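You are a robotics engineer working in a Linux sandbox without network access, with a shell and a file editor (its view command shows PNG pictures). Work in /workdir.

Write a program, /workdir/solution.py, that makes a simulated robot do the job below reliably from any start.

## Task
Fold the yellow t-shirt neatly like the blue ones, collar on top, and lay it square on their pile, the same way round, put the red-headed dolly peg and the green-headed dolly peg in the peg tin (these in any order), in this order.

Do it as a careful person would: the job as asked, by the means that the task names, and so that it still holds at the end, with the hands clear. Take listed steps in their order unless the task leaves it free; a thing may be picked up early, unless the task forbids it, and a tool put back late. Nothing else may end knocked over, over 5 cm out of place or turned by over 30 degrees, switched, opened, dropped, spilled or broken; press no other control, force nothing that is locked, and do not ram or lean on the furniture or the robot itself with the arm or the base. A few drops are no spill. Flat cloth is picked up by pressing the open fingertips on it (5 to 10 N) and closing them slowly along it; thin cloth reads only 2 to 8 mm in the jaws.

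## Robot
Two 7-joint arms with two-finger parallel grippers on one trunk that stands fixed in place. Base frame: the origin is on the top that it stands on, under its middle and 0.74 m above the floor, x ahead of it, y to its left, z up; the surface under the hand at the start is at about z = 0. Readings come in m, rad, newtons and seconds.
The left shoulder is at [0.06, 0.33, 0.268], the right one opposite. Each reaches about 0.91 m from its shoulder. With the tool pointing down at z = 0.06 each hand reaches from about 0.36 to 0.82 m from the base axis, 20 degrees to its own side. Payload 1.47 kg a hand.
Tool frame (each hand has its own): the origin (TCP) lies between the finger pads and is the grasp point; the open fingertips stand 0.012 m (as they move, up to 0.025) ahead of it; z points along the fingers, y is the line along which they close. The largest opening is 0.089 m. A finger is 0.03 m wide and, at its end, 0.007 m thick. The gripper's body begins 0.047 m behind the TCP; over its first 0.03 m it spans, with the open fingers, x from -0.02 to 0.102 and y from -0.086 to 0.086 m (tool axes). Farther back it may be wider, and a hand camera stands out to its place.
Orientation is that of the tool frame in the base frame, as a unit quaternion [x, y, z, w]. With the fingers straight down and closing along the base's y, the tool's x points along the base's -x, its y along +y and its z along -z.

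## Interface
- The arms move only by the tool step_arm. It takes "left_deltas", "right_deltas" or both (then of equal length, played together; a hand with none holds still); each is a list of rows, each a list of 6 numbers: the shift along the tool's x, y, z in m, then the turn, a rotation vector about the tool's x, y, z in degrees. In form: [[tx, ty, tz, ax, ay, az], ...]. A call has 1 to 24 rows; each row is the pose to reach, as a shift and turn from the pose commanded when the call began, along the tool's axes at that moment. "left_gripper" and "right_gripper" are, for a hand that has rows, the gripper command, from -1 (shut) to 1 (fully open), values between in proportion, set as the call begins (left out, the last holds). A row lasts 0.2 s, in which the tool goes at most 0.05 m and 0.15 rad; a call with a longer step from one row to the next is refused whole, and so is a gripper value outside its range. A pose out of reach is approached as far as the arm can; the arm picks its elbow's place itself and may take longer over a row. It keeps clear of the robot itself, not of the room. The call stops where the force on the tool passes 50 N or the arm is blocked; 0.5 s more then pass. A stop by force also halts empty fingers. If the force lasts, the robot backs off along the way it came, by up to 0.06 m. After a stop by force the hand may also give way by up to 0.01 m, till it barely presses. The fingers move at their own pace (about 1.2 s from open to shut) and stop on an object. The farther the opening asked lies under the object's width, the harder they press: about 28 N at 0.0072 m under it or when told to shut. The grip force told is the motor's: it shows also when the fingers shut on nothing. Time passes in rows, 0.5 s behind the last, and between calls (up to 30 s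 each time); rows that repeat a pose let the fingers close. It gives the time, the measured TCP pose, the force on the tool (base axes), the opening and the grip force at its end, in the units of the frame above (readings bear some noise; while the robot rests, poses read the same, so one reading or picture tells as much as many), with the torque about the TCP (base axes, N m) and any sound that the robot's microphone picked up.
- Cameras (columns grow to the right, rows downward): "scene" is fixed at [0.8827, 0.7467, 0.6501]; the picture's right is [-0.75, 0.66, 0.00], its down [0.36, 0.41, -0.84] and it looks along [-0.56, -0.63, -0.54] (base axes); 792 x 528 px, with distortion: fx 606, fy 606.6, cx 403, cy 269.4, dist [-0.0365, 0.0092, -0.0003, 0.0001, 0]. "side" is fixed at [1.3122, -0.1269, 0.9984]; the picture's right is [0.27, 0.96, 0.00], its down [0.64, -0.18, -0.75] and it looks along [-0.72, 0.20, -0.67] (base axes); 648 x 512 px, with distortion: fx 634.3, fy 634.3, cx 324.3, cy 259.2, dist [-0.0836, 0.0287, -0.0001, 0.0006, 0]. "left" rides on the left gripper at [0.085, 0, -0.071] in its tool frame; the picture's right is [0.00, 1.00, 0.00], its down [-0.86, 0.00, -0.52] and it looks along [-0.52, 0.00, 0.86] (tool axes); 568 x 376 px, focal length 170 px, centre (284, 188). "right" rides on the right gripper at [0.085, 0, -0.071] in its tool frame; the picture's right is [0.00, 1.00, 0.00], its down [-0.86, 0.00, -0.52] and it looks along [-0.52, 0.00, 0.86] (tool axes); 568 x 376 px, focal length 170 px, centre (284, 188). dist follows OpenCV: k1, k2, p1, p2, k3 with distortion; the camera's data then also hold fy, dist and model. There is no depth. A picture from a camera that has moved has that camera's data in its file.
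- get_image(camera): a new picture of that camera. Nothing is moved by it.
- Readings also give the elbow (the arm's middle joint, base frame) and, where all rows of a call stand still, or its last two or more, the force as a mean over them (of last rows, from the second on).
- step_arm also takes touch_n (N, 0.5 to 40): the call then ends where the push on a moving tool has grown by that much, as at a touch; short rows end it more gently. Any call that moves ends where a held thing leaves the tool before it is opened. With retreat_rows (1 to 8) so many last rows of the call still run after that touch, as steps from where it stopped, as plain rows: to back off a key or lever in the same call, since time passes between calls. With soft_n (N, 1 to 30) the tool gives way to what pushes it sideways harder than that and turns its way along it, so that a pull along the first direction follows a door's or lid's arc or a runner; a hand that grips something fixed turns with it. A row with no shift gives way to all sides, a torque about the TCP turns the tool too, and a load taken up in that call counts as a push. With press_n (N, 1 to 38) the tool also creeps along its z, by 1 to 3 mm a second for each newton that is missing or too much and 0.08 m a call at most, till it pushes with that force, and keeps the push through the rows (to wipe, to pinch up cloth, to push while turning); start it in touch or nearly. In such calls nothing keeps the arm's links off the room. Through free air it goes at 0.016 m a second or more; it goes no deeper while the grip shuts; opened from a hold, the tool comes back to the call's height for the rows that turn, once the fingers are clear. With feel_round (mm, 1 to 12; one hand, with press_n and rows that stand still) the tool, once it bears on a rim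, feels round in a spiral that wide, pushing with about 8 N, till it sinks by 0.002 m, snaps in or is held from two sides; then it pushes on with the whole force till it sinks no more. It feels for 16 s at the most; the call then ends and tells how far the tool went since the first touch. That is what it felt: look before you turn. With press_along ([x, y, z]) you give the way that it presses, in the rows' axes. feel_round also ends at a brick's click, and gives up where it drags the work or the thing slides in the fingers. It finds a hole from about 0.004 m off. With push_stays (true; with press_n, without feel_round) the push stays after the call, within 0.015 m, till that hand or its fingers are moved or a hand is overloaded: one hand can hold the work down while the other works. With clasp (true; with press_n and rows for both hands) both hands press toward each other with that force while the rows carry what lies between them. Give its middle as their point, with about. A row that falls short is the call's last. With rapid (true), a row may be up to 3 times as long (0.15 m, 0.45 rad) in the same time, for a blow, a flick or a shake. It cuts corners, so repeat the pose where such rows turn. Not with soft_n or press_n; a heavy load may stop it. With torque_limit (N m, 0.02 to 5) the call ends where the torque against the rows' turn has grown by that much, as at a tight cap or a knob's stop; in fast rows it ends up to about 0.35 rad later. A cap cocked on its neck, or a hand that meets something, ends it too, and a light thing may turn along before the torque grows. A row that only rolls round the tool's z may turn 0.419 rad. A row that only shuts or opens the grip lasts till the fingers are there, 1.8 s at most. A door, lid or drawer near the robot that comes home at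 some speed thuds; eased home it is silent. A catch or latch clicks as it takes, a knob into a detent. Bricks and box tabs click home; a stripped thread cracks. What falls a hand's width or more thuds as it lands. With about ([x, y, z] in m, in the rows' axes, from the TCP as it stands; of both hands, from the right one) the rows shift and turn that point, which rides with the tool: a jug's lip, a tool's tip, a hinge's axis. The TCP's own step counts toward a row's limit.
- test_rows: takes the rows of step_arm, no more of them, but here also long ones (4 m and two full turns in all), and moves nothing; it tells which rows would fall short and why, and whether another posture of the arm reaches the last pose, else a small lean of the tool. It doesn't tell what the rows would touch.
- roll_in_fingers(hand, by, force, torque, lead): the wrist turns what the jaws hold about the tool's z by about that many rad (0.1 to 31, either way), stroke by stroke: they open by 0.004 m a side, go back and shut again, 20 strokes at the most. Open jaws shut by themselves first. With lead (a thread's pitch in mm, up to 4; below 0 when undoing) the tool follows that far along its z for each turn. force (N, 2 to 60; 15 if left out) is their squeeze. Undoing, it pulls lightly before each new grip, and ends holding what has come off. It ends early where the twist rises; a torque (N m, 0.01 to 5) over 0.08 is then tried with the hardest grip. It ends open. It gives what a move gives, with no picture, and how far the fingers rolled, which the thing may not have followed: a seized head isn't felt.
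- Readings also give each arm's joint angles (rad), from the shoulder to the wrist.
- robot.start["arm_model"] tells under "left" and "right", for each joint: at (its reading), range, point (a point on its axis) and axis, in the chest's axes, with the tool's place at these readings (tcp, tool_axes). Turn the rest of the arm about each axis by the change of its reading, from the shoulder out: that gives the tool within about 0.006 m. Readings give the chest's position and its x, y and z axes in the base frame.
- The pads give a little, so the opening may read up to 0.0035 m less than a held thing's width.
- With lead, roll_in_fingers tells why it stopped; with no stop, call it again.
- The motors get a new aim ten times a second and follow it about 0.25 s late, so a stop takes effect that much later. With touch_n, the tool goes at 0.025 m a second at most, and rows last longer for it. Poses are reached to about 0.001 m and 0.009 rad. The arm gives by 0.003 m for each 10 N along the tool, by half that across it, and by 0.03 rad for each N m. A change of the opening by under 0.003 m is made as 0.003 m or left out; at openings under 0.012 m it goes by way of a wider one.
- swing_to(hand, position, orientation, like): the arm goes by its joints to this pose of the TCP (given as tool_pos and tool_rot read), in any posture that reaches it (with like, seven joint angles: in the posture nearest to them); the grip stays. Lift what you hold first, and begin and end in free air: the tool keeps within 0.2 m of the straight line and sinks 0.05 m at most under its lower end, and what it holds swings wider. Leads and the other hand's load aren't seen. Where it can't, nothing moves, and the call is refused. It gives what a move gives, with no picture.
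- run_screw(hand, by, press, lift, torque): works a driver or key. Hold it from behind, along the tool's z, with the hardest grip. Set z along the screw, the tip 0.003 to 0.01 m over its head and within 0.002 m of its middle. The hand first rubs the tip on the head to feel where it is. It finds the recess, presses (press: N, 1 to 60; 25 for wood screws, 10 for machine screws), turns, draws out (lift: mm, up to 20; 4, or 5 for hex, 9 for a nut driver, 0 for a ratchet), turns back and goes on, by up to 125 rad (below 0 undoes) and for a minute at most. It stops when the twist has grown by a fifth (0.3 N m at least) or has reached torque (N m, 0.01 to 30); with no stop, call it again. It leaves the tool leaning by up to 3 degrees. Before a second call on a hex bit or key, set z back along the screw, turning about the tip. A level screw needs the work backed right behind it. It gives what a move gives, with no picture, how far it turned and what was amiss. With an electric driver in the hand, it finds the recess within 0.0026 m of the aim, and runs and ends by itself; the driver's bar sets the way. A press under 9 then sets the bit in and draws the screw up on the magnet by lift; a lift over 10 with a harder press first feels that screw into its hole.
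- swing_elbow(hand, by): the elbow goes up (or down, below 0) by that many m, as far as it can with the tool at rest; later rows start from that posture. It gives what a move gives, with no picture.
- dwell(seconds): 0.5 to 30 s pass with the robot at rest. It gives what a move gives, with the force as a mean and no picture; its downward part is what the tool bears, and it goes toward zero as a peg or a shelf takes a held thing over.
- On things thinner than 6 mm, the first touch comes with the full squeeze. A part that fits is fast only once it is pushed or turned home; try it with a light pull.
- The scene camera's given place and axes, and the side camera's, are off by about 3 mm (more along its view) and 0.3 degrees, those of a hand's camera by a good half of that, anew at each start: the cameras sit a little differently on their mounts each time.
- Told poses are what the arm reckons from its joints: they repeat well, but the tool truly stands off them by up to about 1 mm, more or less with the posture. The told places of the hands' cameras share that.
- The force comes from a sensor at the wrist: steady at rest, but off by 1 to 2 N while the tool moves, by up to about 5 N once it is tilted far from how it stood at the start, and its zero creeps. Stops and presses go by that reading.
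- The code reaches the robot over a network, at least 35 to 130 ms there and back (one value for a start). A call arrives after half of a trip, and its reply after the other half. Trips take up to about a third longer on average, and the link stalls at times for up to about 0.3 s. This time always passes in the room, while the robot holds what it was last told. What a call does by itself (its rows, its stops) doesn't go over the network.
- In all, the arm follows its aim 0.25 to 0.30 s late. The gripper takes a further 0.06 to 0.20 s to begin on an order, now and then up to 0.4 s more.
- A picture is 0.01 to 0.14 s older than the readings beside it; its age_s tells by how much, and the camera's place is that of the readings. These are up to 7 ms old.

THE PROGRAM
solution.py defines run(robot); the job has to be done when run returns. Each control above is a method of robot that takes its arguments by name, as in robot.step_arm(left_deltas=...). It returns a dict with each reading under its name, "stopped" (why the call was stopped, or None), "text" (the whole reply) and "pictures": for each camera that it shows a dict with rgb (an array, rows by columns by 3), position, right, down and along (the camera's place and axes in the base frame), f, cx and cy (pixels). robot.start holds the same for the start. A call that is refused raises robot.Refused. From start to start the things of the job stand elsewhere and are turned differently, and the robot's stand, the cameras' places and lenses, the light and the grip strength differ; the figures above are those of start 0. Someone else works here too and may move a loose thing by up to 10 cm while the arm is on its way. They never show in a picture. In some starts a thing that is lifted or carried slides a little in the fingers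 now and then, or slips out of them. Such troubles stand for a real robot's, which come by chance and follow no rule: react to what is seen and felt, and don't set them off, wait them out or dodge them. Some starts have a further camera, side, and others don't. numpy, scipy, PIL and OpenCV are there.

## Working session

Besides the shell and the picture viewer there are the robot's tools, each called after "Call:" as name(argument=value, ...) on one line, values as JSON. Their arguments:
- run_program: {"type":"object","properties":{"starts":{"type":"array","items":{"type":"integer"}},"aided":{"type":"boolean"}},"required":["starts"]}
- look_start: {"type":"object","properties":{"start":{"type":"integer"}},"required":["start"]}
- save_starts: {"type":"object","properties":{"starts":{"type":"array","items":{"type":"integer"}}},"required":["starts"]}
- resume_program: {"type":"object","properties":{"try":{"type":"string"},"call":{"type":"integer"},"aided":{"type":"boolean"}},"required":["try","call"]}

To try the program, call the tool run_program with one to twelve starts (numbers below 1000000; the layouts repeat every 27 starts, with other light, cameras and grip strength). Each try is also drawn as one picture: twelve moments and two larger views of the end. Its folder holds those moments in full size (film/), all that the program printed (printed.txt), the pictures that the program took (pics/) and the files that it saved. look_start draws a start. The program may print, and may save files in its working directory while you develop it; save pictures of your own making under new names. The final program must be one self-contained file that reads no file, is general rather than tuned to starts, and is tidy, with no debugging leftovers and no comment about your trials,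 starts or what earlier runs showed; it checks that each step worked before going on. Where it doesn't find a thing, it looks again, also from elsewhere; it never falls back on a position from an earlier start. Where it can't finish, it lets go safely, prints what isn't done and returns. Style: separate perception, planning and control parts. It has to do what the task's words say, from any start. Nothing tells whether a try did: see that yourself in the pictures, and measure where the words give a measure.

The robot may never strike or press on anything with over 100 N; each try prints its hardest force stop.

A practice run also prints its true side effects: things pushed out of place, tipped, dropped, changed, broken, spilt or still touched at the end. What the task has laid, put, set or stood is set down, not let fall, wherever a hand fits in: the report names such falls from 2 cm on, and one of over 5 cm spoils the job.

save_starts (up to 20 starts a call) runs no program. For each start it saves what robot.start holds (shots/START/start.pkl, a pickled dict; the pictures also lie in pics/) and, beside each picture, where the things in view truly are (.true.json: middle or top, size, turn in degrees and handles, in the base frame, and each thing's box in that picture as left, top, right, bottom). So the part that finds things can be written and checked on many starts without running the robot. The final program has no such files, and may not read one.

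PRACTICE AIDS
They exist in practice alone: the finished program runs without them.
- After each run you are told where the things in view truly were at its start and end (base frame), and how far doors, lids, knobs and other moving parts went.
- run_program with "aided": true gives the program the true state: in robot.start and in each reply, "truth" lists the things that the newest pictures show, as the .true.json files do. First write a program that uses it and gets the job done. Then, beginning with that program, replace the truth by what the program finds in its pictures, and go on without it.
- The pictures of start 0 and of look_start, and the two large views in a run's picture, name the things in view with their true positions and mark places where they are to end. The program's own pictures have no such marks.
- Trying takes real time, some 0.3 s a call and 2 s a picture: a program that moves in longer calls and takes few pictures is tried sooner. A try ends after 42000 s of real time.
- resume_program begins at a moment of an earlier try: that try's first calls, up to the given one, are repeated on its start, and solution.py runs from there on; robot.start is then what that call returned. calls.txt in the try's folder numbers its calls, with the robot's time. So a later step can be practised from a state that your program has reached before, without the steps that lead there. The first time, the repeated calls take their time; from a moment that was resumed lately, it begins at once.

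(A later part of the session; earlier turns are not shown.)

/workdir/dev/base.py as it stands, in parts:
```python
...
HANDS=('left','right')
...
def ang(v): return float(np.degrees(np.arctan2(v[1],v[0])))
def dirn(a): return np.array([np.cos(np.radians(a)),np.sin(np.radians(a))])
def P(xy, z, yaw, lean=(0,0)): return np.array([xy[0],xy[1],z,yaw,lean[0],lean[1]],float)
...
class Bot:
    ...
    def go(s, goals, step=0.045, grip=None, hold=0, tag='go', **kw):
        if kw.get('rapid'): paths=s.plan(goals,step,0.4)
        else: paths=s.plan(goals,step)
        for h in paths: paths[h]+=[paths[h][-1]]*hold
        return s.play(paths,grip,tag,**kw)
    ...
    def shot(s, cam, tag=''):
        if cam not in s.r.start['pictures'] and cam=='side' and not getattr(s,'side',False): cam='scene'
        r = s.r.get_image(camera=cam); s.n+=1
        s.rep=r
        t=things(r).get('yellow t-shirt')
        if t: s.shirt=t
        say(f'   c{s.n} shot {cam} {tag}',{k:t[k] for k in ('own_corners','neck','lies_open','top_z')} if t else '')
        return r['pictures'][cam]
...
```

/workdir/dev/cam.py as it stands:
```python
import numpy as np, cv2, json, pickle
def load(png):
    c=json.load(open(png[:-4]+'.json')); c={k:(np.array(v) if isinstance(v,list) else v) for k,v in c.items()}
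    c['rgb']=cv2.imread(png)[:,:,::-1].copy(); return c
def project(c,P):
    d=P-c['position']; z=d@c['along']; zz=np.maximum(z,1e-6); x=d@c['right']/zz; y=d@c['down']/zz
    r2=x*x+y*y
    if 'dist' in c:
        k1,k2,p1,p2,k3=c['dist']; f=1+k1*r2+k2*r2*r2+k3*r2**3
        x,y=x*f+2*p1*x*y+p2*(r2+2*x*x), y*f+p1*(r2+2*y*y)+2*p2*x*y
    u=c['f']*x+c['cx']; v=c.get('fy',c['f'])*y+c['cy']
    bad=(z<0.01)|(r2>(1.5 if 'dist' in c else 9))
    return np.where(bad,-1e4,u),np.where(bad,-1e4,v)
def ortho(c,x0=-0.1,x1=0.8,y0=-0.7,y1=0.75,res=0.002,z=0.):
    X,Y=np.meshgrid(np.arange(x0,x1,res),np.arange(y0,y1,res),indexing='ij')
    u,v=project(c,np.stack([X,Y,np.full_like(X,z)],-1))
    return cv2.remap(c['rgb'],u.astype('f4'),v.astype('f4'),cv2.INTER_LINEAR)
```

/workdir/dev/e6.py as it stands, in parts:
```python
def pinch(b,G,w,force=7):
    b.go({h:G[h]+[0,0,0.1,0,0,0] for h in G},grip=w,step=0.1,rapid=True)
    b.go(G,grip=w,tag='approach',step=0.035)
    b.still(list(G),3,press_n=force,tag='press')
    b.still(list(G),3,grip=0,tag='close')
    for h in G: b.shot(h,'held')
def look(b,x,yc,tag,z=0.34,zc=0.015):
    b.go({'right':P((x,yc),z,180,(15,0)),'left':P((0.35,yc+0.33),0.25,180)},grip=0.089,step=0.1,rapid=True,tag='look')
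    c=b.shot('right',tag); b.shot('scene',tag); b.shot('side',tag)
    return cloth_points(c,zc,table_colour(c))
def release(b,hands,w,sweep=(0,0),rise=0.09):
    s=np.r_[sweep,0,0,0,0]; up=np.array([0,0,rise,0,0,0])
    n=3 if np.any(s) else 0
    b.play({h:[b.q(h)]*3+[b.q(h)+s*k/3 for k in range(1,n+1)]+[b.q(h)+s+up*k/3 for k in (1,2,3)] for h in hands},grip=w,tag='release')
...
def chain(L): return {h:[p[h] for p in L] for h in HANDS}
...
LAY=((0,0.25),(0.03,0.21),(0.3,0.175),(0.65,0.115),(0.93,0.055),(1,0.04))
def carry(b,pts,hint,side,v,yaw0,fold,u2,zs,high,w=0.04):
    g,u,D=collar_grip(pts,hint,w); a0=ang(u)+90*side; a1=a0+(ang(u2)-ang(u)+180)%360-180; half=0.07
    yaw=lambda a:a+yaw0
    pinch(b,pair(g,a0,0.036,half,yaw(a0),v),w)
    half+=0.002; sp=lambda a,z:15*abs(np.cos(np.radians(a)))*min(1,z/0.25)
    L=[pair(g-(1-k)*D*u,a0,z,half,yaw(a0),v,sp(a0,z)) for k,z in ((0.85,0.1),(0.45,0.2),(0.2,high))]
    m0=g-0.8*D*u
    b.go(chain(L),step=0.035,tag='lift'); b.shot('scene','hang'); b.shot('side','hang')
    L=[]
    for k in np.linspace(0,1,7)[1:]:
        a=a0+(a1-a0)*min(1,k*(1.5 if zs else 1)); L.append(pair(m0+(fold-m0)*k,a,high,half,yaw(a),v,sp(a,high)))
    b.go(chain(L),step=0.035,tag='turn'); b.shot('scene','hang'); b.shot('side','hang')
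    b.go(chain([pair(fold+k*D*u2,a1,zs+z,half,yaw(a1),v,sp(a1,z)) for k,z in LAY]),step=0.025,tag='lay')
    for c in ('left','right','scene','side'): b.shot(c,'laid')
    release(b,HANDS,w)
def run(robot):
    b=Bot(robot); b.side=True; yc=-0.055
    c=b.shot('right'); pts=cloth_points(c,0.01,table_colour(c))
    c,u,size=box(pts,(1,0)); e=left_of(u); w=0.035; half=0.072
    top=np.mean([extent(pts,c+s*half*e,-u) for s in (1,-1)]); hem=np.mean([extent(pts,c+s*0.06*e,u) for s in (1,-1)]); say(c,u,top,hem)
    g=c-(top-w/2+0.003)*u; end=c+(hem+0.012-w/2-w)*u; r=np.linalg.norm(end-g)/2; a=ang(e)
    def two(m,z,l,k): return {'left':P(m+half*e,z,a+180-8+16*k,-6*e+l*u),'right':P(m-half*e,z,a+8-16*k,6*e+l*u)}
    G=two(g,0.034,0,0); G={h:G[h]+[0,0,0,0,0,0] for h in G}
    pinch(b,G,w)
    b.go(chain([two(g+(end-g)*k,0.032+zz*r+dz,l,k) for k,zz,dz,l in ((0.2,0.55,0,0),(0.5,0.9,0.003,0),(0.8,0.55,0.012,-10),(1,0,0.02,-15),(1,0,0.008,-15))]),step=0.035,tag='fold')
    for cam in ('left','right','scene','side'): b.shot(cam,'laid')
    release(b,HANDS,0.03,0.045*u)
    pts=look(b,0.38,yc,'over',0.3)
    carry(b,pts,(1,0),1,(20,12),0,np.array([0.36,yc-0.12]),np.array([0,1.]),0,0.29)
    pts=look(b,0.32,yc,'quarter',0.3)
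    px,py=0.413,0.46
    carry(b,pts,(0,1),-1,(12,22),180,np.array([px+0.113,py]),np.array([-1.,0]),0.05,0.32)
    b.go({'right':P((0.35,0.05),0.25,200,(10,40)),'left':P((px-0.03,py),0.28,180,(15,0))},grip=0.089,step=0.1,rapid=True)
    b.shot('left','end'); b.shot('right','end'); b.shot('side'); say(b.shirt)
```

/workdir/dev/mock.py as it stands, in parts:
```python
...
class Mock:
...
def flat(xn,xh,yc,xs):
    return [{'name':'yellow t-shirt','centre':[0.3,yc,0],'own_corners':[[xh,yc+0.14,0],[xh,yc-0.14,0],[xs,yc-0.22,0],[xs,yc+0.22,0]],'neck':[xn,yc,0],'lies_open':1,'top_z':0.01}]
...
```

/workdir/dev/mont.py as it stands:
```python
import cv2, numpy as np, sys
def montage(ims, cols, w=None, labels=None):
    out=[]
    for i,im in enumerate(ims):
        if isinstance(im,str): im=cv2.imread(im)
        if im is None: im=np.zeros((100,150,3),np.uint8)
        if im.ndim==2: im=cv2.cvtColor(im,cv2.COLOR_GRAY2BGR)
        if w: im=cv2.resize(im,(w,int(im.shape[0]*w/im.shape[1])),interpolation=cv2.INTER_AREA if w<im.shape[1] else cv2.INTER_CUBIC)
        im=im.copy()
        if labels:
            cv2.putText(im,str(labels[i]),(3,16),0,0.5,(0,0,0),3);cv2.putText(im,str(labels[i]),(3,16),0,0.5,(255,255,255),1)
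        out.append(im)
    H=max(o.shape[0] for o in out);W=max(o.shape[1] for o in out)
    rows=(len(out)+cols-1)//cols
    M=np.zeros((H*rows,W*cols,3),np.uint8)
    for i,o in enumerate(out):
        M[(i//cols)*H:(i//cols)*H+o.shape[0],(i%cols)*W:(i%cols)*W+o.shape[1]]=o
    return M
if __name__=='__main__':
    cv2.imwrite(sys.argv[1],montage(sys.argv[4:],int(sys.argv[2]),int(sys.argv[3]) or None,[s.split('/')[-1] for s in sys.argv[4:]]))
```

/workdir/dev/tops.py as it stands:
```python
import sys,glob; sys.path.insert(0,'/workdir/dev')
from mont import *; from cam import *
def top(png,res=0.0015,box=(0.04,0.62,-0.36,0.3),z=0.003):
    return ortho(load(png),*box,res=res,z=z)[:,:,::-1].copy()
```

```bash
cd /workdir; cat > tmp/t.py <<'E'
import sys; sys.path.insert(0,'/workdir/dev')
from cam import *; from mont import montage
ims=[]
for f in ('runs/007_start26/pics/079_scene.png','runs/007_start26/pics/089_side.png','runs/007_start26/pics/090_right.png','runs/007_start26/pics/078_right.png','runs/007_start26/pics/073_left.png','shots/3/pics/000_side.png'):
    c=load(f); im=c['rgb'][:,:,::-1].copy(); S=3; im=cv2.resize(im,None,fx=S,fy=S,interpolation=cv2.INTER_CUBIC)
    a=np.linspace(0,2*np.pi,40)
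    for z,col in ((0,(0,0,255)),(0.05,(0,255,255)),(0.1,(255,0,255)),(0.2,(255,255,0))):
        u,v=project(c,np.c_[0.05*np.cos(a),0.05*np.sin(a),a*0+z]); cv2.polylines(im,[np.int32(np.c_[u,v]*S+1)],1,col,1)
    u,v=project(c,np.array([[0,0,0.07]])); x,y=int(u[0]*S),int(v[0]*S); im=cv2.copyMakeBorder(im,400,400,400,400,0)
    ims.append(im[max(0,y+130):y+670,max(0,x+150):x+650])
cv2.imwrite('tmp/a.png',montage(ims,3))
E
python tmp/t.py
```

```text
(no output)
```

View /workdir/tmp/a.png

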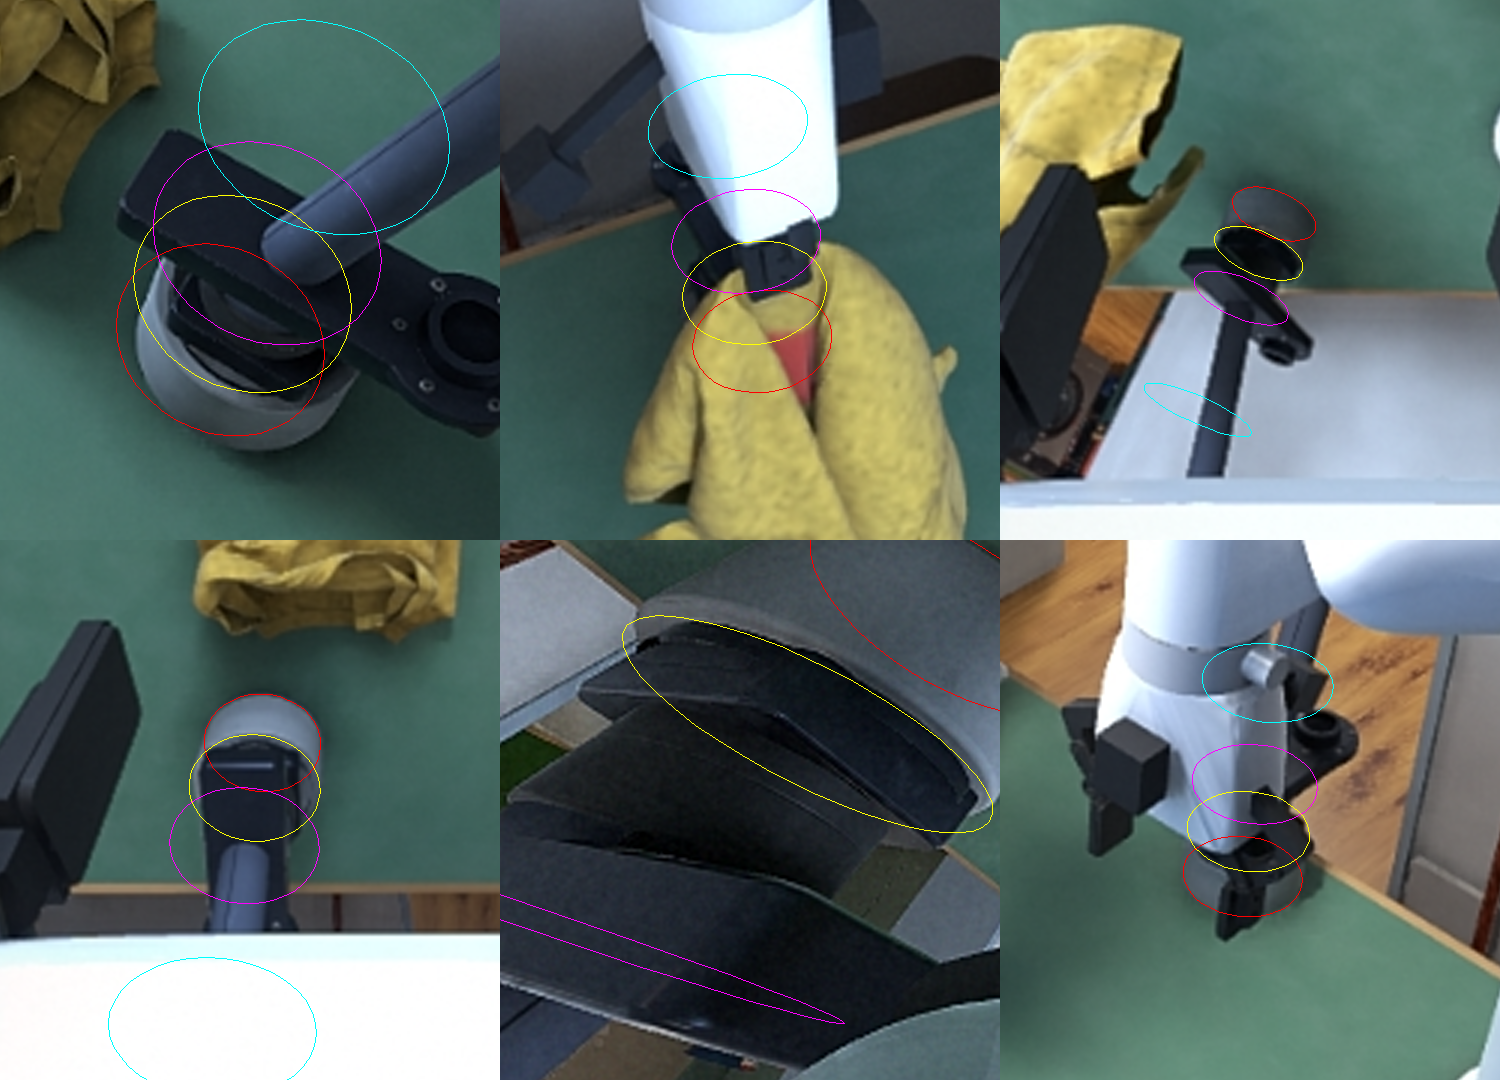

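Call:
resume_program(try="007_start26", call=54, aided=true)

```text
start 26: the program ran to its end; ended at 152 s after 61 calls; force stops 0; side effects: none; picture: runs/009_start26/film.png
truly, at the start (base frame, m): yellow t-shirt middle [0.303, -0.112, 0.032], its own corners (two of the hem, then the upper outer ends) [[0.28, -0.035, 0.001], [0.304, -0.104, 0.001], [0.217, -0.183, 0.001], [0.365, -0.04, 0.001]], the middle of its top edge [0.3, -0.199, 0.005], 21% lying open; red-headed dolly peg middle [0.439, 0.236, 0.016], turned 47.0 degrees; peg tin top [0.342, 0.255, 0.012], turned 90.0 degrees; green-headed dolly peg middle [0.559, 0.242, 0.015], turned -139.0 degrees; folded blue t-shirt middle [0.413, 0.46, 0.039], turned 89.0 degrees; peg tin middle [0.342, 0.255, 0.031], turned 90.0 degrees; peg board middle [0.42, 0.255, 0.004], turned 90.0 degrees; folded blue t-shirt middle [0.414, 0.47, 0.018], turned 86.0 degrees; linen board middle [0.414, 0.465, 0.004], turned 87.0 degrees
truly, at the end (base frame, m): yellow t-shirt middle [0.495, 0.423, 0.056], its own corners (two of the hem, then the upper outer ends) [[0.352, 0.405, 0.065], [0.352, 0.496, 0.065], [0.537, 0.404, 0.02], [0.569, 0.387, 0.036]], the middle of its top edge [0.485, 0.311, 0.041], 30% lying open; red-headed dolly peg middle [0.437, 0.239, 0.016], turned 45.0 degrees; peg tin top [0.342, 0.255, 0.012], turned 90.0 degrees; green-headed dolly peg middle [0.56, 0.242, 0.015], turned -139.0 degrees; folded blue t-shirt middle [0.413, 0.46, 0.039], turned 89.0 degrees; folded blue t-shirt middle [0.414, 0.47, 0.018], turned 86.0 degrees; linen board middle [0.414, 0.465, 0.004], turned 87.0 degrees; peg tin middle [0.342, 0.255, 0.031], turned 90.0 degrees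; peg board middle [0.42, 0.255, 0.004], turned 90.0 degrees
```

```bash
cd /workdir; grep -v "shot" runs/009_start26/log.txt | cut -c1-200; grep -E "shot right (over|quarter|end)" runs/009_start26/log.txt; ls runs/009_start26/pics | grep png | tr '\n' ' '
```

```text
[ 0.32427119 -0.05478622] [0.99965732 0.02617695] 0.20349742967038664 0.2076203591438492
[10s t=81.3 c2] go l:[0.134 0.012 0.133] F[ 0.1 -0.1  0.2] w35.4 r:[ 0.139 -0.132  0.134] F[-0.1 -0.1 -0.1] w35.4 
[26s t=83.9 c3] approach l:[0.133 0.012 0.035] F[0.3 0.  0.4] w35.4 r:[ 0.137 -0.131  0.057] F[-0.1  0.   0.1] w35.4 
   SHORT: ['right hand out of reach, approached as far as the arm can: row 3 (row 3: joint 4, 7 at its end (1 is at the shoulder); short by 0.023 m and 0.0 rad)', "left joints allow a turn about the t
[52s t=85.1 c4] press l:[0.134 0.011 0.029] F[-0.5  0.7  5.1] w35.4 r:[ 0.138 -0.13   0.05 ] F[0.1 0.3 0.1] w35.4 
[212s t=91.1 c5] close l:[0.134 0.01  0.03 ] F[0.3 0.2 5.3] w3.7 r:[ 0.138 -0.13   0.05 ] F[-0.1  0.   0. ] w0.0 
[310s t=95.2 c8] fold l:[0.49  0.021 0.036] F[ 0.1 -0.1  2.9] w3.7 r:[ 0.493 -0.122  0.039] F[ 0.1 -0.2 -0.4] w0.0 
[380s t=98.5 c13] release l:[0.534 0.022 0.125] F[ 0.3 -0.6 -0.1] w29.6 r:[ 0.538 -0.121  0.129] F[ 0.2  0.1 -0.7] w29.9 
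[387s t=101.1 c14] look l:[0.351 0.275 0.25 ] F[ 0.3 -0.3 -0.1] w88.7 r:[ 0.38  -0.055  0.3  ] F[0.  0.1 0. ] w88.4 
box [ 0.41602985 -0.04774296] [ 0.99756405 -0.06975647] [0.24732589 0.19019631]
ends [0.12473830405277195, 0.12110682893432649] 0.12306937598534903 len 0.24554864008825433
[400s t=103.1 c18] go l:[0.526 0.015 0.136] F[0.5 0.1 0.6] w40.5 r:[ 0.516 -0.125  0.136] F[ 0.2 -0.1  0.2] w40.5 
[407s t=104.3 c19] approach l:[0.525 0.014 0.036] F[ 0.  -0.5  0.3] w40.5 r:[ 0.515 -0.125  0.035] F[-1.1  0.1  0. ] w40.5 
[431s t=105.5 c20] press l:[0.526 0.011 0.031] F[-0.5  1.   5.7] w40.5 r:[ 0.516 -0.123  0.03 ] F[-0.3 -1.1  5.4] w40.5 
[530s t=108.5 c21] close l:[0.526 0.01  0.032] F[ 0.4 -0.6  6.4] w6.8 r:[ 0.517 -0.122  0.031] F[-0.3  0.3  6.8] w6.1 
[617s t=111.3 c24] lift l:[0.36  0.027 0.288] F[-0.1 -2.   0.1] w6.5 r:[ 0.348 -0.115  0.287] F[ 0.2  1.4 -0.4] w6.1 
[739s t=115.6 c27] turn l:[ 0.289 -0.175  0.29 ] F[ 1.6 -0.2 -0.1] w6.5 r:[ 0.432 -0.175  0.289] F[-1.6  0.  -0.4] w5.1 
[858s t=119.6 c30] lay l:[0.288 0.034 0.04 ] F[ 1.3 -0.6  0.3] w6.5 r:[0.433 0.035 0.04 ] F[-1.2 -0.1 -0.3] w5.1 
[927s t=122.2 c35] release l:[0.288 0.033 0.131] F[-0.3 -0.3  0.1] w40.5 r:[0.434 0.034 0.131] F[0.3 0.3 0. ] w40.5 
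[930s t=123.4 c36] look l:[0.349 0.275 0.25 ] F[ 0.3 -0.4  0.4] w88.7 r:[ 0.319 -0.055  0.299] F[ 0.1 -0.1  0. ] w88.7 
box [ 0.3536534  -0.04185682] [0.01745241 0.9998477 ] [0.18785349 0.18083596]
ends [0.08482952143111219, 0.09714637605380487] 0.09335095427556261 len 0.18822467930237557
[941s t=125.7 c40] go l:[0.424 0.032 0.134] F[ 0.5 -0.3  0.3] w40.1 r:[0.284 0.033 0.136] F[-0.2  0.2  0.4] w40.1 
[979s t=127.9 c41] approach l:[0.425 0.029 0.036] F[ 0.2 -0.1  0.3] w40.1 r:[0.285 0.031 0.036] F[-0.2  0.   0.4] w40.1 
[1005s t=129.1 c42] press l:[0.424 0.028 0.03 ] F[-0.4  1.3  6.3] w40.1 r:[0.288 0.032 0.031] F[-0.8 -0.9  6.9] w40.5 
[1098s t=131.5 c43] close l:[0.425 0.027 0.031] F[ 0.9 -1.7  6.7] w7.1 r:[0.288 0.032 0.032] F[-0.7 -1.5  7.9] w7.1 
[1229s t=134.6 c46] lift l:[ 0.425 -0.088  0.316] F[-1.  -0.1 -0.2] w6.8 r:[ 0.279 -0.087  0.317] F[ 0.9  0.2 -0.1] w6.8 
[1517s t=141.7 c49] turn l:[0.525 0.532 0.317] F[ 0.1 -0.8  0. ] w6.5 r:[0.526 0.388 0.32 ] F[-0.9  0.5  0.2] w6.5 
[1693s t=145.4 c52] lay l:[0.379 0.532 0.09 ] F[ 0.2 -0.7  0.7] w6.5 r:[0.379 0.387 0.09 ] F[-0.1  0.6  0. ] w6.5 
[1801s t=148.9 c57] release l:[0.379 0.532 0.18 ] F[-0.1 -0.4  0.4] w40.5 r:[0.38  0.386 0.178] F[-0.1  0.3  0. ] w39.4 
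[1812s t=151.5 c58] go l:[0.383 0.461 0.28 ] F[-0.3 -0.3  0.2] w88.7 r:[0.35  0.051 0.251] F[-0.5  0.2 -0.2] w88.7 
{'name': 'yellow t-shirt', 'centre': [0.495, 0.423, 0.056], 'corners': [[0.352, 0.366, 0.064], [0.557, 0.291, 0.004], [0.535, 0.508, 0.065], [0.358, 0.549, 0.051]], 'top_z': 0.096, 'own_corners': [[0.
   c15 shot right over {'own_corners': [[0.545, -0.01, 0.01], [0.53, -0.092, 0.019], [0.299, -0.043, 0.034], [0.406, -0.025, 0.012]], 'neck': [0.398, 0.044, 0.017], 'lies_open': 0.34, 'top_z': 0.058}
   c37 shot right quarter {'own_corners': [[0.307, 0.053, 0.012], [0.392, 0.059, 0.014], [0.326, -0.102, 0.009], [0.329, -0.075, 0.028]], 'neck': [0.333, 0.008, 0.008], 'lies_open': 0.24, 'top_z': 0.066}
   c60 shot right end {'own_corners': [[0.352, 0.405, 0.065], [0.352, 0.496, 0.065], [0.537, 0.404, 0.02], [0.569, 0.387, 0.036]], 'neck': [0.485, 0.311, 0.041], 'lies_open': 0.3, 'top_z': 0.096}
068_scene.png 069_right.png 076_left.png 077_right.png 079_left.png 080_right.png 081_scene.png 082_side.png 086_right.png 087_scene.png 088_side.png 094_left.png 095_right.png 097_scene.png 098_side.png 100_scene.png 101_side.png 103_left.png 104_right.png 105_scene.png 106_side.png 109_right.png 110_scene.png 111_side.png 117_left.png 118_right.png 120_scene.png 121_side.png 123_scene.png 124_side.png 126_left.png 127_right.png 128_scene.png 129_side.png 132_left.png 133_right.png 134_side.png 
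```

```bash
cd /workdir; grep SHORT runs/009_start26/log.txt; python -c "
import sys; sys.path.insert(0,'dev')
from tops import *
d='runs/009_start26/pics/'
ims=[top(d+f,0.0012,(0.1,0.6,-0.3,0.2),0.015) for f in ('086_right.png','109_right.png')]
ims.append(top(d+'132_left.png',0.0012,(0.15,0.65,0.2,0.7),0.06))
for f,(x,y,w) in (('098_side.png',(150,130,300)),('101_side.png',(130,100,300)),('121_side.png',(130,100,300)),('124_side.png',(340,120,300)),('129_side.png',(340,120,300))):
    ims.append(cv2.resize(cv2.imread(d+f)[y:y+w,x:x+w],(417,417),interpolation=cv2.INTER_CUBIC))
cv2.imwrite('tmp/a.png',montage(ims,4,380))"
```

```text
   SHORT: ['right hand out of reach, approached as far as the arm can: row 3 (row 3: joint 4, 7 at its end (1 is at the shoulder); short by 0.023 m and 0.0 rad)', "left joints allow a turn about the tool's z of: [5.934, -0.349]", "right joints allow a turn about the tool's z of: [0.0, -6.283]"] [1.141, -0.077, 0.218, 2.848, 0.159, 0.271, 2.665] [1.635, -0.833, -0.834, 3.163, -0.855, 0.717, 3.063]
```

View /workdir/tmp/a.png

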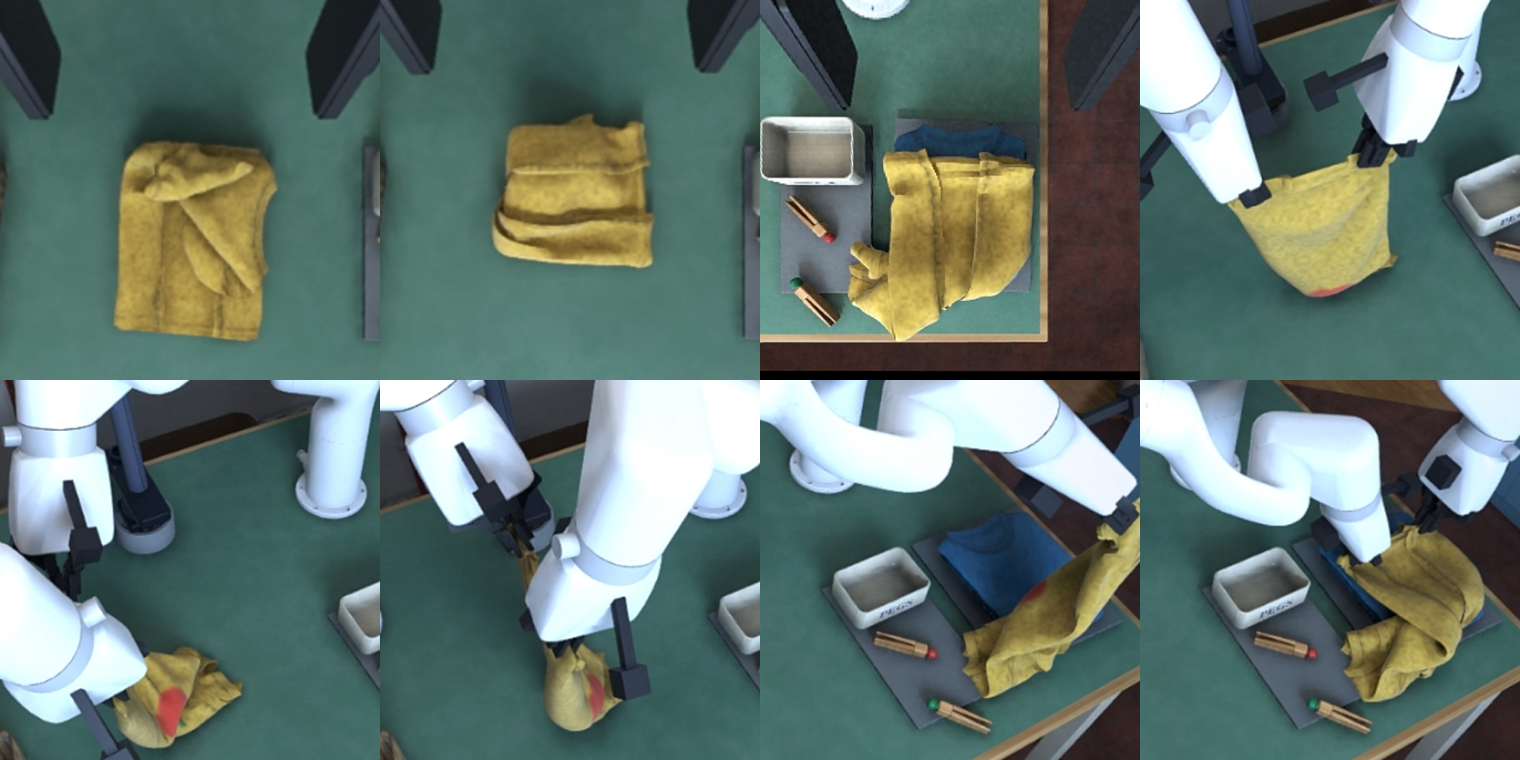

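```bash
cd /workdir
python - <<'E'
s=open('dev/e6.py').read()
s=s.replace("""    b.go({h:G[h]+[0,0,0.1,0,0,0] for h in G},grip=w,step=0.1,rapid=True)
    b.go(G,grip=w,tag='approach',step=0.035)
""","""    b.go({h:[G[h]+[0,0,0.1,0,0,0],G[h]+[0,0,0.06,0,0,0],G[h]] for h in G},grip=w,step=[0.1,0.04,0.03],rapid=True,tag='approach')
""").replace("""    for h in G: b.shot(h,'held')
""","""    for h in G: b.shot(h,'held')
    assert all(b.last[h+'_width']>0.001 for h in G)
""")
s=s.replace("def carry(b,pts,hint,side,v,yaw0,fold,u2,zs,high,w=0.04):","def carry(b,pts,hint,side,v,yaw0,fold,u2,zs,high,a1,sweep=0,w=0.04):")
s=s.replace("a0=ang(u)+90*side; a1=a0+(ang(u2)-ang(u)+180)%360-180; half","a0=(ang(u)+90*side+90)%360-90; half")
s=s.replace("""    release(b,HANDS,w)
def run""","""    release(b,HANDS,w,sweep*u2)
def run""")
i=s.index("    g=c-(top"); j=s.index("    pts=look(b,0.32")
s=s[:i]+"""    a=ang(e); Z=((0.2,0.55,0),(0.5,0.9,0.003),(0.8,0.55,0.012),(1,0,0.02),(1,0,0.008))
    if VAR=='A':
        g=c-(top-w/2+0.003)*u; end=c+(hem+0.012-w/2-w)*u; r=np.linalg.norm(end-g)/2
        def two(m,z,k):
            yl,yr=a+160+40*k,a+20-40*k; l=-15*max(0,2*k-1)*u
            return {'left':P(m+half*e,z,yl,(12-6*k)*dirn(yl)+l),'right':P(m-half*e,z,yr,(-10+16*k)*dirn(yr)+l)}
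        pinch(b,two(g,0.034,0),w)
        b.go(chain([two(g+(end-g)*k,0.032+zz*r+dz,k) for k,zz,dz in Z]),step=0.04,tag='fold')
        for cam in ('left','right','scene','side'): b.shot(cam,'laid')
        release(b,HANDS,0.03,0.045*u)
        pts=look(b,0.38,yc,'over',0.3)
        carry(b,pts,(1,0),1,(20,12),0,np.array([0.36,yc-0.12]),np.array([0,1.]),0,0.29,180)
    else:
        w=0.026; half=0.066; shift=0.07
        g=c+(hem-w/2+0.004)*u; end=c-(top-0.012-w/2-w)*u; r=np.linalg.norm(end-g)/2
        def two(m,z,k):
            yl,yr=a+185-15*k,a-5+15*k; l=-8*max(0,2*k-1)*u
            return {'left':P(m+half*e,z,yl,6*dirn(yl)+l),'right':P(m-half*e,z,yr,6*dirn(yr)+l)}
        pinch(b,two(g,0.034,0),w); g=g+shift*u; end=end+shift*u
        b.go(chain([two(g,0.045,0)]+[two(g+(end-g)*k,0.032+zz*r+dz,k) for k,zz,dz in Z]),step=0.04,tag='fold')
        for cam in ('left','right','scene','side'): b.shot(cam,'laid')
        release(b,HANDS,0.026,-0.035*u)
        pts=look(b,0.28,yc,'over',0.3)
        carry(b,pts,(-1,0),-1,(18,4),0,np.array([0.36,yc-0.12]),np.array([0,1.]),0,0.29,180,0.045)
"""+s[j:]
s=s.replace("np.array([-1.,0]),0.05,0.32)","np.array([-1.,0]),0.05,0.32,90)")
open('dev/e6.py','w').write(s)
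s=open('dev/mock.py').read().replace("D<0.115","D<0.14").replace("D>0.635","D>0.645"); open('dev/mock.py','w').write(s)
E
cat > tmp/t.py <<'E'
import sys; sys.path.insert(0,'/workdir/dev'); import os; os.chdir('/workdir/tmp/dry')
from mock import *
def rect(x0,x1,y0,y1): return np.dstack(np.meshgrid(np.arange(x0,x1,.002),np.arange(y0,y1,.002))).reshape(-1,2)
for V,r2 in (('A',rect(.33,.545,-.148,.04)),('T',rect(.185,.40,-.148,.04))):
    g={}; exec(compile(open('/workdir/solution.py').read(),'s','exec'),g); g['VAR']=V
    S=iter([rect(.115,.535,-.148,.04),r2,rect(.27,.455,-.175,.04)])
    g['cloth_points']=lambda *a: next(S); g['table_colour']=lambda c:0
    m=Mock(3,lambda s: flat(0.1,0.53,-0.05,0.22)); g['run'](m); print(V,m.st['t'])
E
(echo "VAR='A'"; cat dev/base.py dev/perc.py dev/e6.py) > solution.py; python tmp/t.py
```

```text
  call 1: clearance 0.015 row 5 set() {'left': array([0.13, 0.02, 0.03]), 'right': array([ 0.13, -0.13,  0.03])}
  call 14: clearance 0.016 row 0 set() {'left': array([0.35, 0.28, 0.25]), 'right': array([ 0.32, -0.06,  0.3 ])}
A 51.600000000000016
  call 7: clearance 0.003 row 4 set() {'left': array([0.2 , 0.01, 0.04]), 'right': array([ 0.21, -0.13,  0.04])}
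  call 8: clearance 0.003 row 0 set() {'left': array([0.2 , 0.01, 0.04]), 'right': array([ 0.21, -0.13,  0.04])}
  call 9: clearance 0.003 row 0 set() {'left': array([0.2 , 0.01, 0.04]), 'right': array([ 0.21, -0.13,  0.04])}
  call 10: clearance 0.005 row 0 set() {'left': array([0.34, 0.02, 0.29]), 'right': array([ 0.35, -0.13,  0.29])}
  call 11: clearance 0.011 row 0 set() {'left': array([ 0.29, -0.18,  0.29]), 'right': array([ 0.43, -0.18,  0.29])}
  call 12: clearance 0.007 row 15 set() {'left': array([0.29, 0.  , 0.04]), 'right': array([0.43, 0.  , 0.04])}
  call 13: clearance 0.007 row 7 set() {'left': array([0.29, 0.05, 0.13]), 'right': array([0.43, 0.05, 0.13])}
T 52.000000000000014
```

Call:
resume_program(try="007_start26", call=54, aided=true)

```text
start 26: the program ran to its end; ended at 142 s after 58 calls; force stops 0; side effects: none; picture: runs/010_start26/film.png
truly, at the start (base frame, m): yellow t-shirt middle [0.303, -0.112, 0.032], its own corners (two of the hem, then the upper outer ends) [[0.28, -0.035, 0.001], [0.304, -0.104, 0.001], [0.217, -0.183, 0.001], [0.365, -0.04, 0.001]], the middle of its top edge [0.3, -0.199, 0.005], 21% lying open; red-headed dolly peg middle [0.439, 0.236, 0.016], turned 47.0 degrees; peg tin top [0.342, 0.255, 0.012], turned 90.0 degrees; green-headed dolly peg middle [0.559, 0.242, 0.015], turned -139.0 degrees; folded blue t-shirt middle [0.413, 0.46, 0.039], turned 89.0 degrees; peg tin middle [0.342, 0.255, 0.031], turned 90.0 degrees; peg board middle [0.42, 0.255, 0.004], turned 90.0 degrees; folded blue t-shirt middle [0.414, 0.47, 0.018], turned 86.0 degrees; linen board middle [0.414, 0.465, 0.004], turned 87.0 degrees
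truly, at the end (base frame, m): yellow t-shirt middle [0.446, 0.461, 0.062], its own corners (two of the hem, then the upper outer ends) [[0.344, 0.413, 0.06], [0.349, 0.507, 0.061], [0.441, 0.498, 0.057], [0.458, 0.414, 0.063]], the middle of its top edge [0.35, 0.46, 0.062], 28% lying open; red-headed dolly peg middle [0.439, 0.236, 0.016], turned 47.0 degrees; peg tin top [0.342, 0.255, 0.012], turned 90.0 degrees; green-headed dolly peg middle [0.559, 0.242, 0.015], turned -139.0 degrees; folded blue t-shirt middle [0.413, 0.46, 0.039], turned 89.0 degrees; folded blue t-shirt middle [0.414, 0.47, 0.018], turned 86.0 degrees; linen board middle [0.414, 0.465, 0.004], turned 87.0 degrees; peg tin middle [0.342, 0.255, 0.031], turned 90.0 degrees; peg board middle [0.42, 0.255, 0.004], turned 90.0 degrees
```

```bash
cd /workdir; grep -v "shot" runs/010_start26/log.txt | cut -c1-200; grep -E "shot right (over|quarter|end)" runs/010_start26/log.txt; cat > dev/sheet.py <<'E'
import sys,glob; sys.path.insert(0,'/workdir/dev')
from tops import *
def around(f,p,size=0.42,px=380):
    c=load(f); u,v=project(c,np.array([p])); r=int(size/2*c['f']/((np.array(p)-c['position'])@c['along']))
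    im=cv2.copyMakeBorder(c['rgb'][:,:,::-1],900,900,900,900,0); x,y=int(u[0])+900,int(v[0])+900
    if not(r<x<im.shape[1]-r and r<y<im.shape[0]-r): return np.zeros((px,px,3),'u1')
    return cv2.resize(im[y-r:y+r,x-r:x+r],(px,px),interpolation=cv2.INTER_CUBIC)
E
ls runs/010_start26/pics | grep png | tr '\n' ' '
```

```text
[ 0.32437786 -0.05484495] [0.99965732 0.02617695] 0.20362857618140912 0.2075413047599594
[22s t=82.0 c2] approach l:[0.134 0.012 0.034] F[ 0.1 -0.5  0.3] w35.4 r:[ 0.137 -0.133  0.034] F[-0.1 -0.1  0. ] w35.4 
[55s t=83.2 c3] press l:[0.135 0.01  0.03 ] F[0.6 0.9 6.6] w35.7 r:[ 0.139 -0.132  0.029] F[ 1.6 -0.7  8.2] w35.7 
[154s t=86.1 c4] close l:[0.135 0.008 0.03 ] F[ 1.7 -1.   7.3] w2.0 r:[ 0.139 -0.13   0.03 ] F[0.8 0.9 8.7] w3.7 
[272s t=89.8 c7] fold l:[0.489 0.023 0.036] F[-0.1  0.1  2. ] w2.0 r:[ 0.494 -0.126  0.036] F[-0.5 -0.4  4.3] w3.7 
[371s t=93.3 c12] release l:[0.533 0.024 0.126] F[ 0.4 -0.6  0.1] w29.9 r:[ 0.537 -0.125  0.125] F[0.1 0.4 0. ] w29.6 
[377s t=95.2 c13] look l:[0.35  0.275 0.25 ] F[-0.1 -0.4 -0.2] w88.7 r:[ 0.379 -0.055  0.299] F[-0.6  0.1 -0.2] w88.7 
box [ 0.45076995 -0.05573873] [0.99756405 0.06975647] [0.21223448 0.18760468]
ends [0.10819348973297362, 0.10131419924376568] 0.10418762236060189 len 0.21011131079909182
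[405s t=98.1 c17] approach l:[0.534 0.023 0.035] F[ 0.2 -0.5  1.9] w40.5 r:[ 0.543 -0.118  0.036] F[-0.1  0.1  0.8] w40.1 
[437s t=99.3 c18] press l:[0.534 0.022 0.034] F[-0.4  1.   6.3] w40.8 r:[ 0.543 -0.118  0.032] F[-1.1 -1.2  6.6] w40.5 
[510s t=101.2 c19] close l:[0.536 0.022 0.034] F[1.4 0.  5.5] w2.7 r:[ 0.544 -0.116  0.033] F[-0.5  0.4  6.7] w5.4 
[599s t=104.1 c22] lift l:[0.395 0.012 0.287] F[ 0.3 -0.4 -0.2] w2.7 r:[ 0.404 -0.132  0.286] F[-0.2  0.1 -0.7] w5.4 
[709s t=107.5 c25] turn l:[ 0.288 -0.174  0.29 ] F[ 0.1 -0.2 -0.1] w2.4 r:[ 0.432 -0.176  0.289] F[-0.3  0.1 -0.6] w5.4 
[824s t=111.4 c28] lay l:[ 0.289 -0.005  0.04 ] F[ 0.1 -0.5  0.3] w2.4 r:[ 0.432 -0.003  0.041] F[-0.2 -0.1  0.2] w5.4 
[895s t=114.2 c33] release l:[ 0.288 -0.005  0.13 ] F[ 0.2 -0.3  0.2] w40.5 r:[ 0.433 -0.003  0.131] F[0.2 0.3 0. ] w39.4 
[899s t=115.6 c34] look l:[0.349 0.275 0.25 ] F[ 0.2 -0.1  0. ] w88.7 r:[ 0.32  -0.056  0.3  ] F[0.1 0.4 0.2] w88.4 
box [ 0.3649316 -0.0865753] [-0.08715574  0.9961947 ] [0.20302683 0.19144672]
ends [0.10198148749859261, 0.09618618180294303] 0.10054007142744928 len 0.20325676970949255
[925s t=118.3 c38] approach l:[0.428 0.002 0.035] F[0.  0.  1.8] w39.4 r:[ 0.288 -0.012  0.036] F[-0.4 -0.1  0.8] w39.4 
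[960s t=119.5 c39] press l:[0.428 0.002 0.033] F[ 0.1 -0.4  6.1] w40.1 r:[ 0.289 -0.012  0.034] F[-1.5 -0.2  4.4] w39.4 
[1092s t=122.5 c40] close l:[0.428 0.001 0.035] F[-0.5 -0.7  8.2] w7.1 r:[ 0.29  -0.01   0.034] F[0.4 0.9 5.3] w5.1 
[1207s t=125.5 c43] lift l:[ 0.44  -0.127  0.316] F[ 0.5 -0.6  0.1] w6.5 r:[ 0.298 -0.142  0.318] F[ 0.2  0.3 -0.3] w4.8 
[1404s t=131.7 c46] turn l:[0.528 0.532 0.318] F[ 0.3 -0.5  0.1] w6.5 r:[0.527 0.387 0.321] F[-0.8  0.3 -0.2] w4.4 
[1526s t=135.5 c49] lay l:[0.365 0.532 0.092] F[ 1.3 -0.9  2.5] w6.5 r:[0.364 0.389 0.091] F[0.5 0.1 1. ] w4.4 
[1599s t=138.9 c54] release l:[0.365 0.532 0.18 ] F[ 0.2 -0.3  0.2] w39.4 r:[0.364 0.389 0.177] F[-0.2  0.1  0. ] w39.4 
[1605s t=141.5 c55] go l:[0.383 0.461 0.28 ] F[-0.3 -0.3  0.2] w88.7 r:[0.352 0.052 0.253] F[-0.6  0.1 -0.1] w88.7 
{'name': 'yellow t-shirt', 'centre': [0.446, 0.461, 0.062], 'corners': [[0.341, 0.56, 0.06], [0.337, 0.367, 0.055], [0.535, 0.369, 0.067], [0.537, 0.557, 0.061]], 'top_z': 0.092, 'own_corners': [[0.34
   c14 shot right over {'own_corners': [[0.556, -0.005, 0.011], [0.551, -0.084, 0.013], [0.456, -0.092, 0.011], [0.437, -0.019, 0.019]], 'neck': [0.544, -0.046, 0.006], 'lies_open': 0.28, 'top_z': 0.042}
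   c35 shot right quarter {'own_corners': [[0.31, 0.014, 0.013], [0.404, 0.016, 0.011], [0.402, -0.08, 0.009], [0.326, -0.106, 0.015]], 'neck': [0.355, 0.005, 0.006], 'lies_open': 0.27, 'top_z': 0.04}
   c57 shot right end {'own_corners': [[0.344, 0.413, 0.06], [0.349, 0.507, 0.061], [0.441, 0.498, 0.057], [0.458, 0.414, 0.063]], 'neck': [0.35, 0.46, 0.062], 'lies_open': 0.28, 'top_z': 0.092}
069_scene.png 070_right.png 075_left.png 076_right.png 078_left.png 079_right.png 080_scene.png 081_side.png 085_right.png 086_scene.png 087_side.png 092_left.png 093_right.png 095_scene.png 096_side.png 098_scene.png 099_side.png 101_left.png 102_right.png 103_scene.png 104_side.png 107_right.png 108_scene.png 109_side.png 114_left.png 115_right.png 117_scene.png 118_side.png 120_scene.png 121_side.png 123_left.png 124_right.png 125_scene.png 126_side.png 129_left.png 130_right.png 131_side.png 
```

```bash
cd /workdir; python -c "
import sys; sys.path.insert(0,'dev')
from sheet import *
d='runs/010_start26/pics/'
ims=[top(d+'085_right.png',0.0009,(0.28,0.62,-0.22,0.12),0.02),top(d+'107_right.png',0.0009,(0.19,0.53,-0.25,0.09),0.02),top(d+'129_left.png',0.0009,(0.25,0.59,0.29,0.63),0.065)]
ims+=[around(d+'131_side.png',(0.44,0.46,0.06)),around(d+'086_scene.png',(0.45,-0.05,0.02),0.35),around(d+'108_scene.png',(0.36,-0.08,0.02),0.35),around(d+'096_side.png',(0.4,-0.06,0.2)),around(d+'121_side.png',(0.53,0.46,0.2)),around(d+'126_side.png',(0.44,0.46,0.08))]
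ims+=[cv2.resize(cv2.imread(d+f)[60:320,154:414],(380,380)) for f in ('078_left.png','123_left.png','124_right.png')]
cv2.imwrite('tmp/a.png',montage(ims,4,380))"
```

```text
(no output)
```

View /workdir/tmp/a.png

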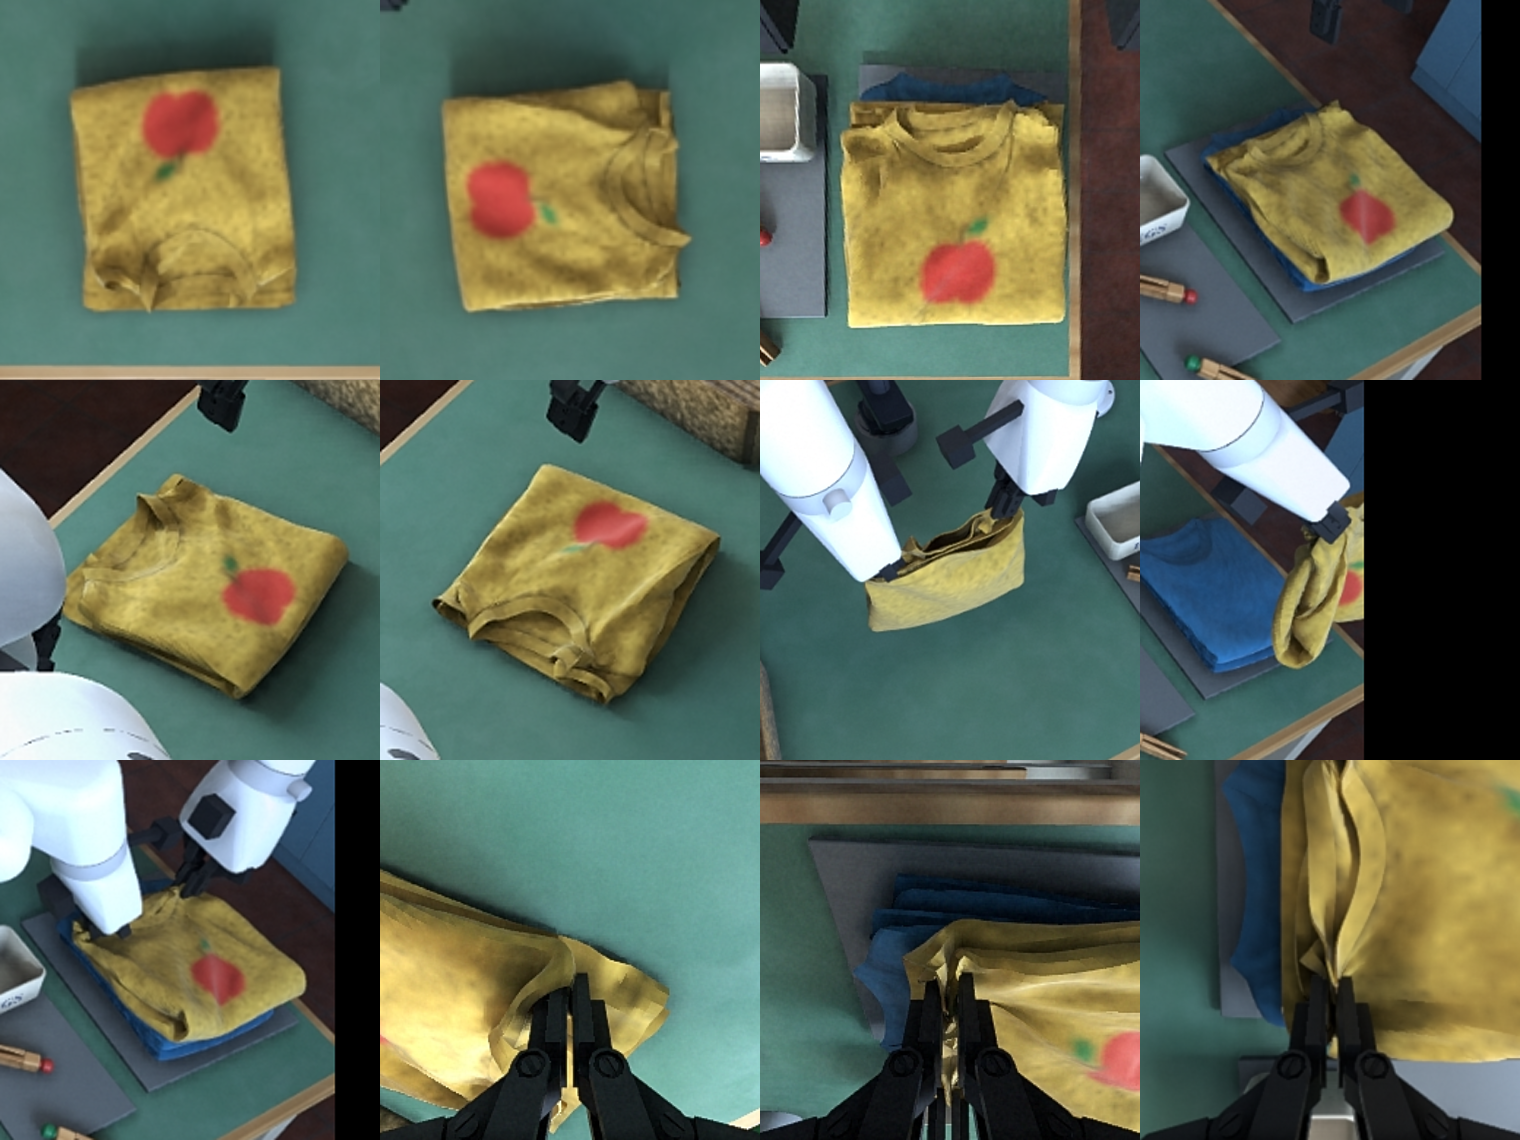

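```bash
cd /workdir
cat > dev/truth.py <<'E'
import json,glob,numpy as np
def truth(n):
    T={}
    for f in glob.glob(f'/workdir/shots/{n}/pics/*.true.json'):
        for t in json.load(open(f))['things']:
            if 'centre' in t and (t['name'] not in T or t['centre'][2]>T[t['name']]['centre'][2]): T[t['name']]=t
    return T
E
python - <<'E'
import sys; sys.path.insert(0,'dev')
from truth import *; import cv2; from mont import montage
ims=[]
for n in range(27):
    T=truth(n); im=np.full((300,330,3),255,'u1')
    for k,t in T.items():
        if 'size' not in t or 'basket' in k: continue
        a=np.radians(t['yaw']); u=np.array([np.cos(a),np.sin(a)]); e=np.array([-u[1],u[0]]); c=np.array(t['centre'][:2])
        Q=np.array([c+i*u*t['size'][0]/2+j*e*t['size'][1]/2 for i,j in ((1,1),(1,-1),(-1,-1),(-1,1))])
        col=(0,0,255) if 'red' in k else (0,160,0) if 'green' in k else (255,0,0) if 'blue' in k else (0,0,0) if 'tin' in k else (160,160,160)
        cv2.polylines(im,[np.int32(np.c_[(Q[:,1]-0.03)*500,(Q[:,0]-0.17)*500])],1,col,1)
        if 'dolly' in k: cv2.putText(im,'z%.0f t%d'%(t['centre'][2]*1000,t['tilt']),(5 if 'red' in k else 110,290),0,0.45,col)
    ims.append(im)
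cv2.imwrite('tmp/a.png',montage(ims,7,230,list(range(27))))
E
```

```text
(no output)
```

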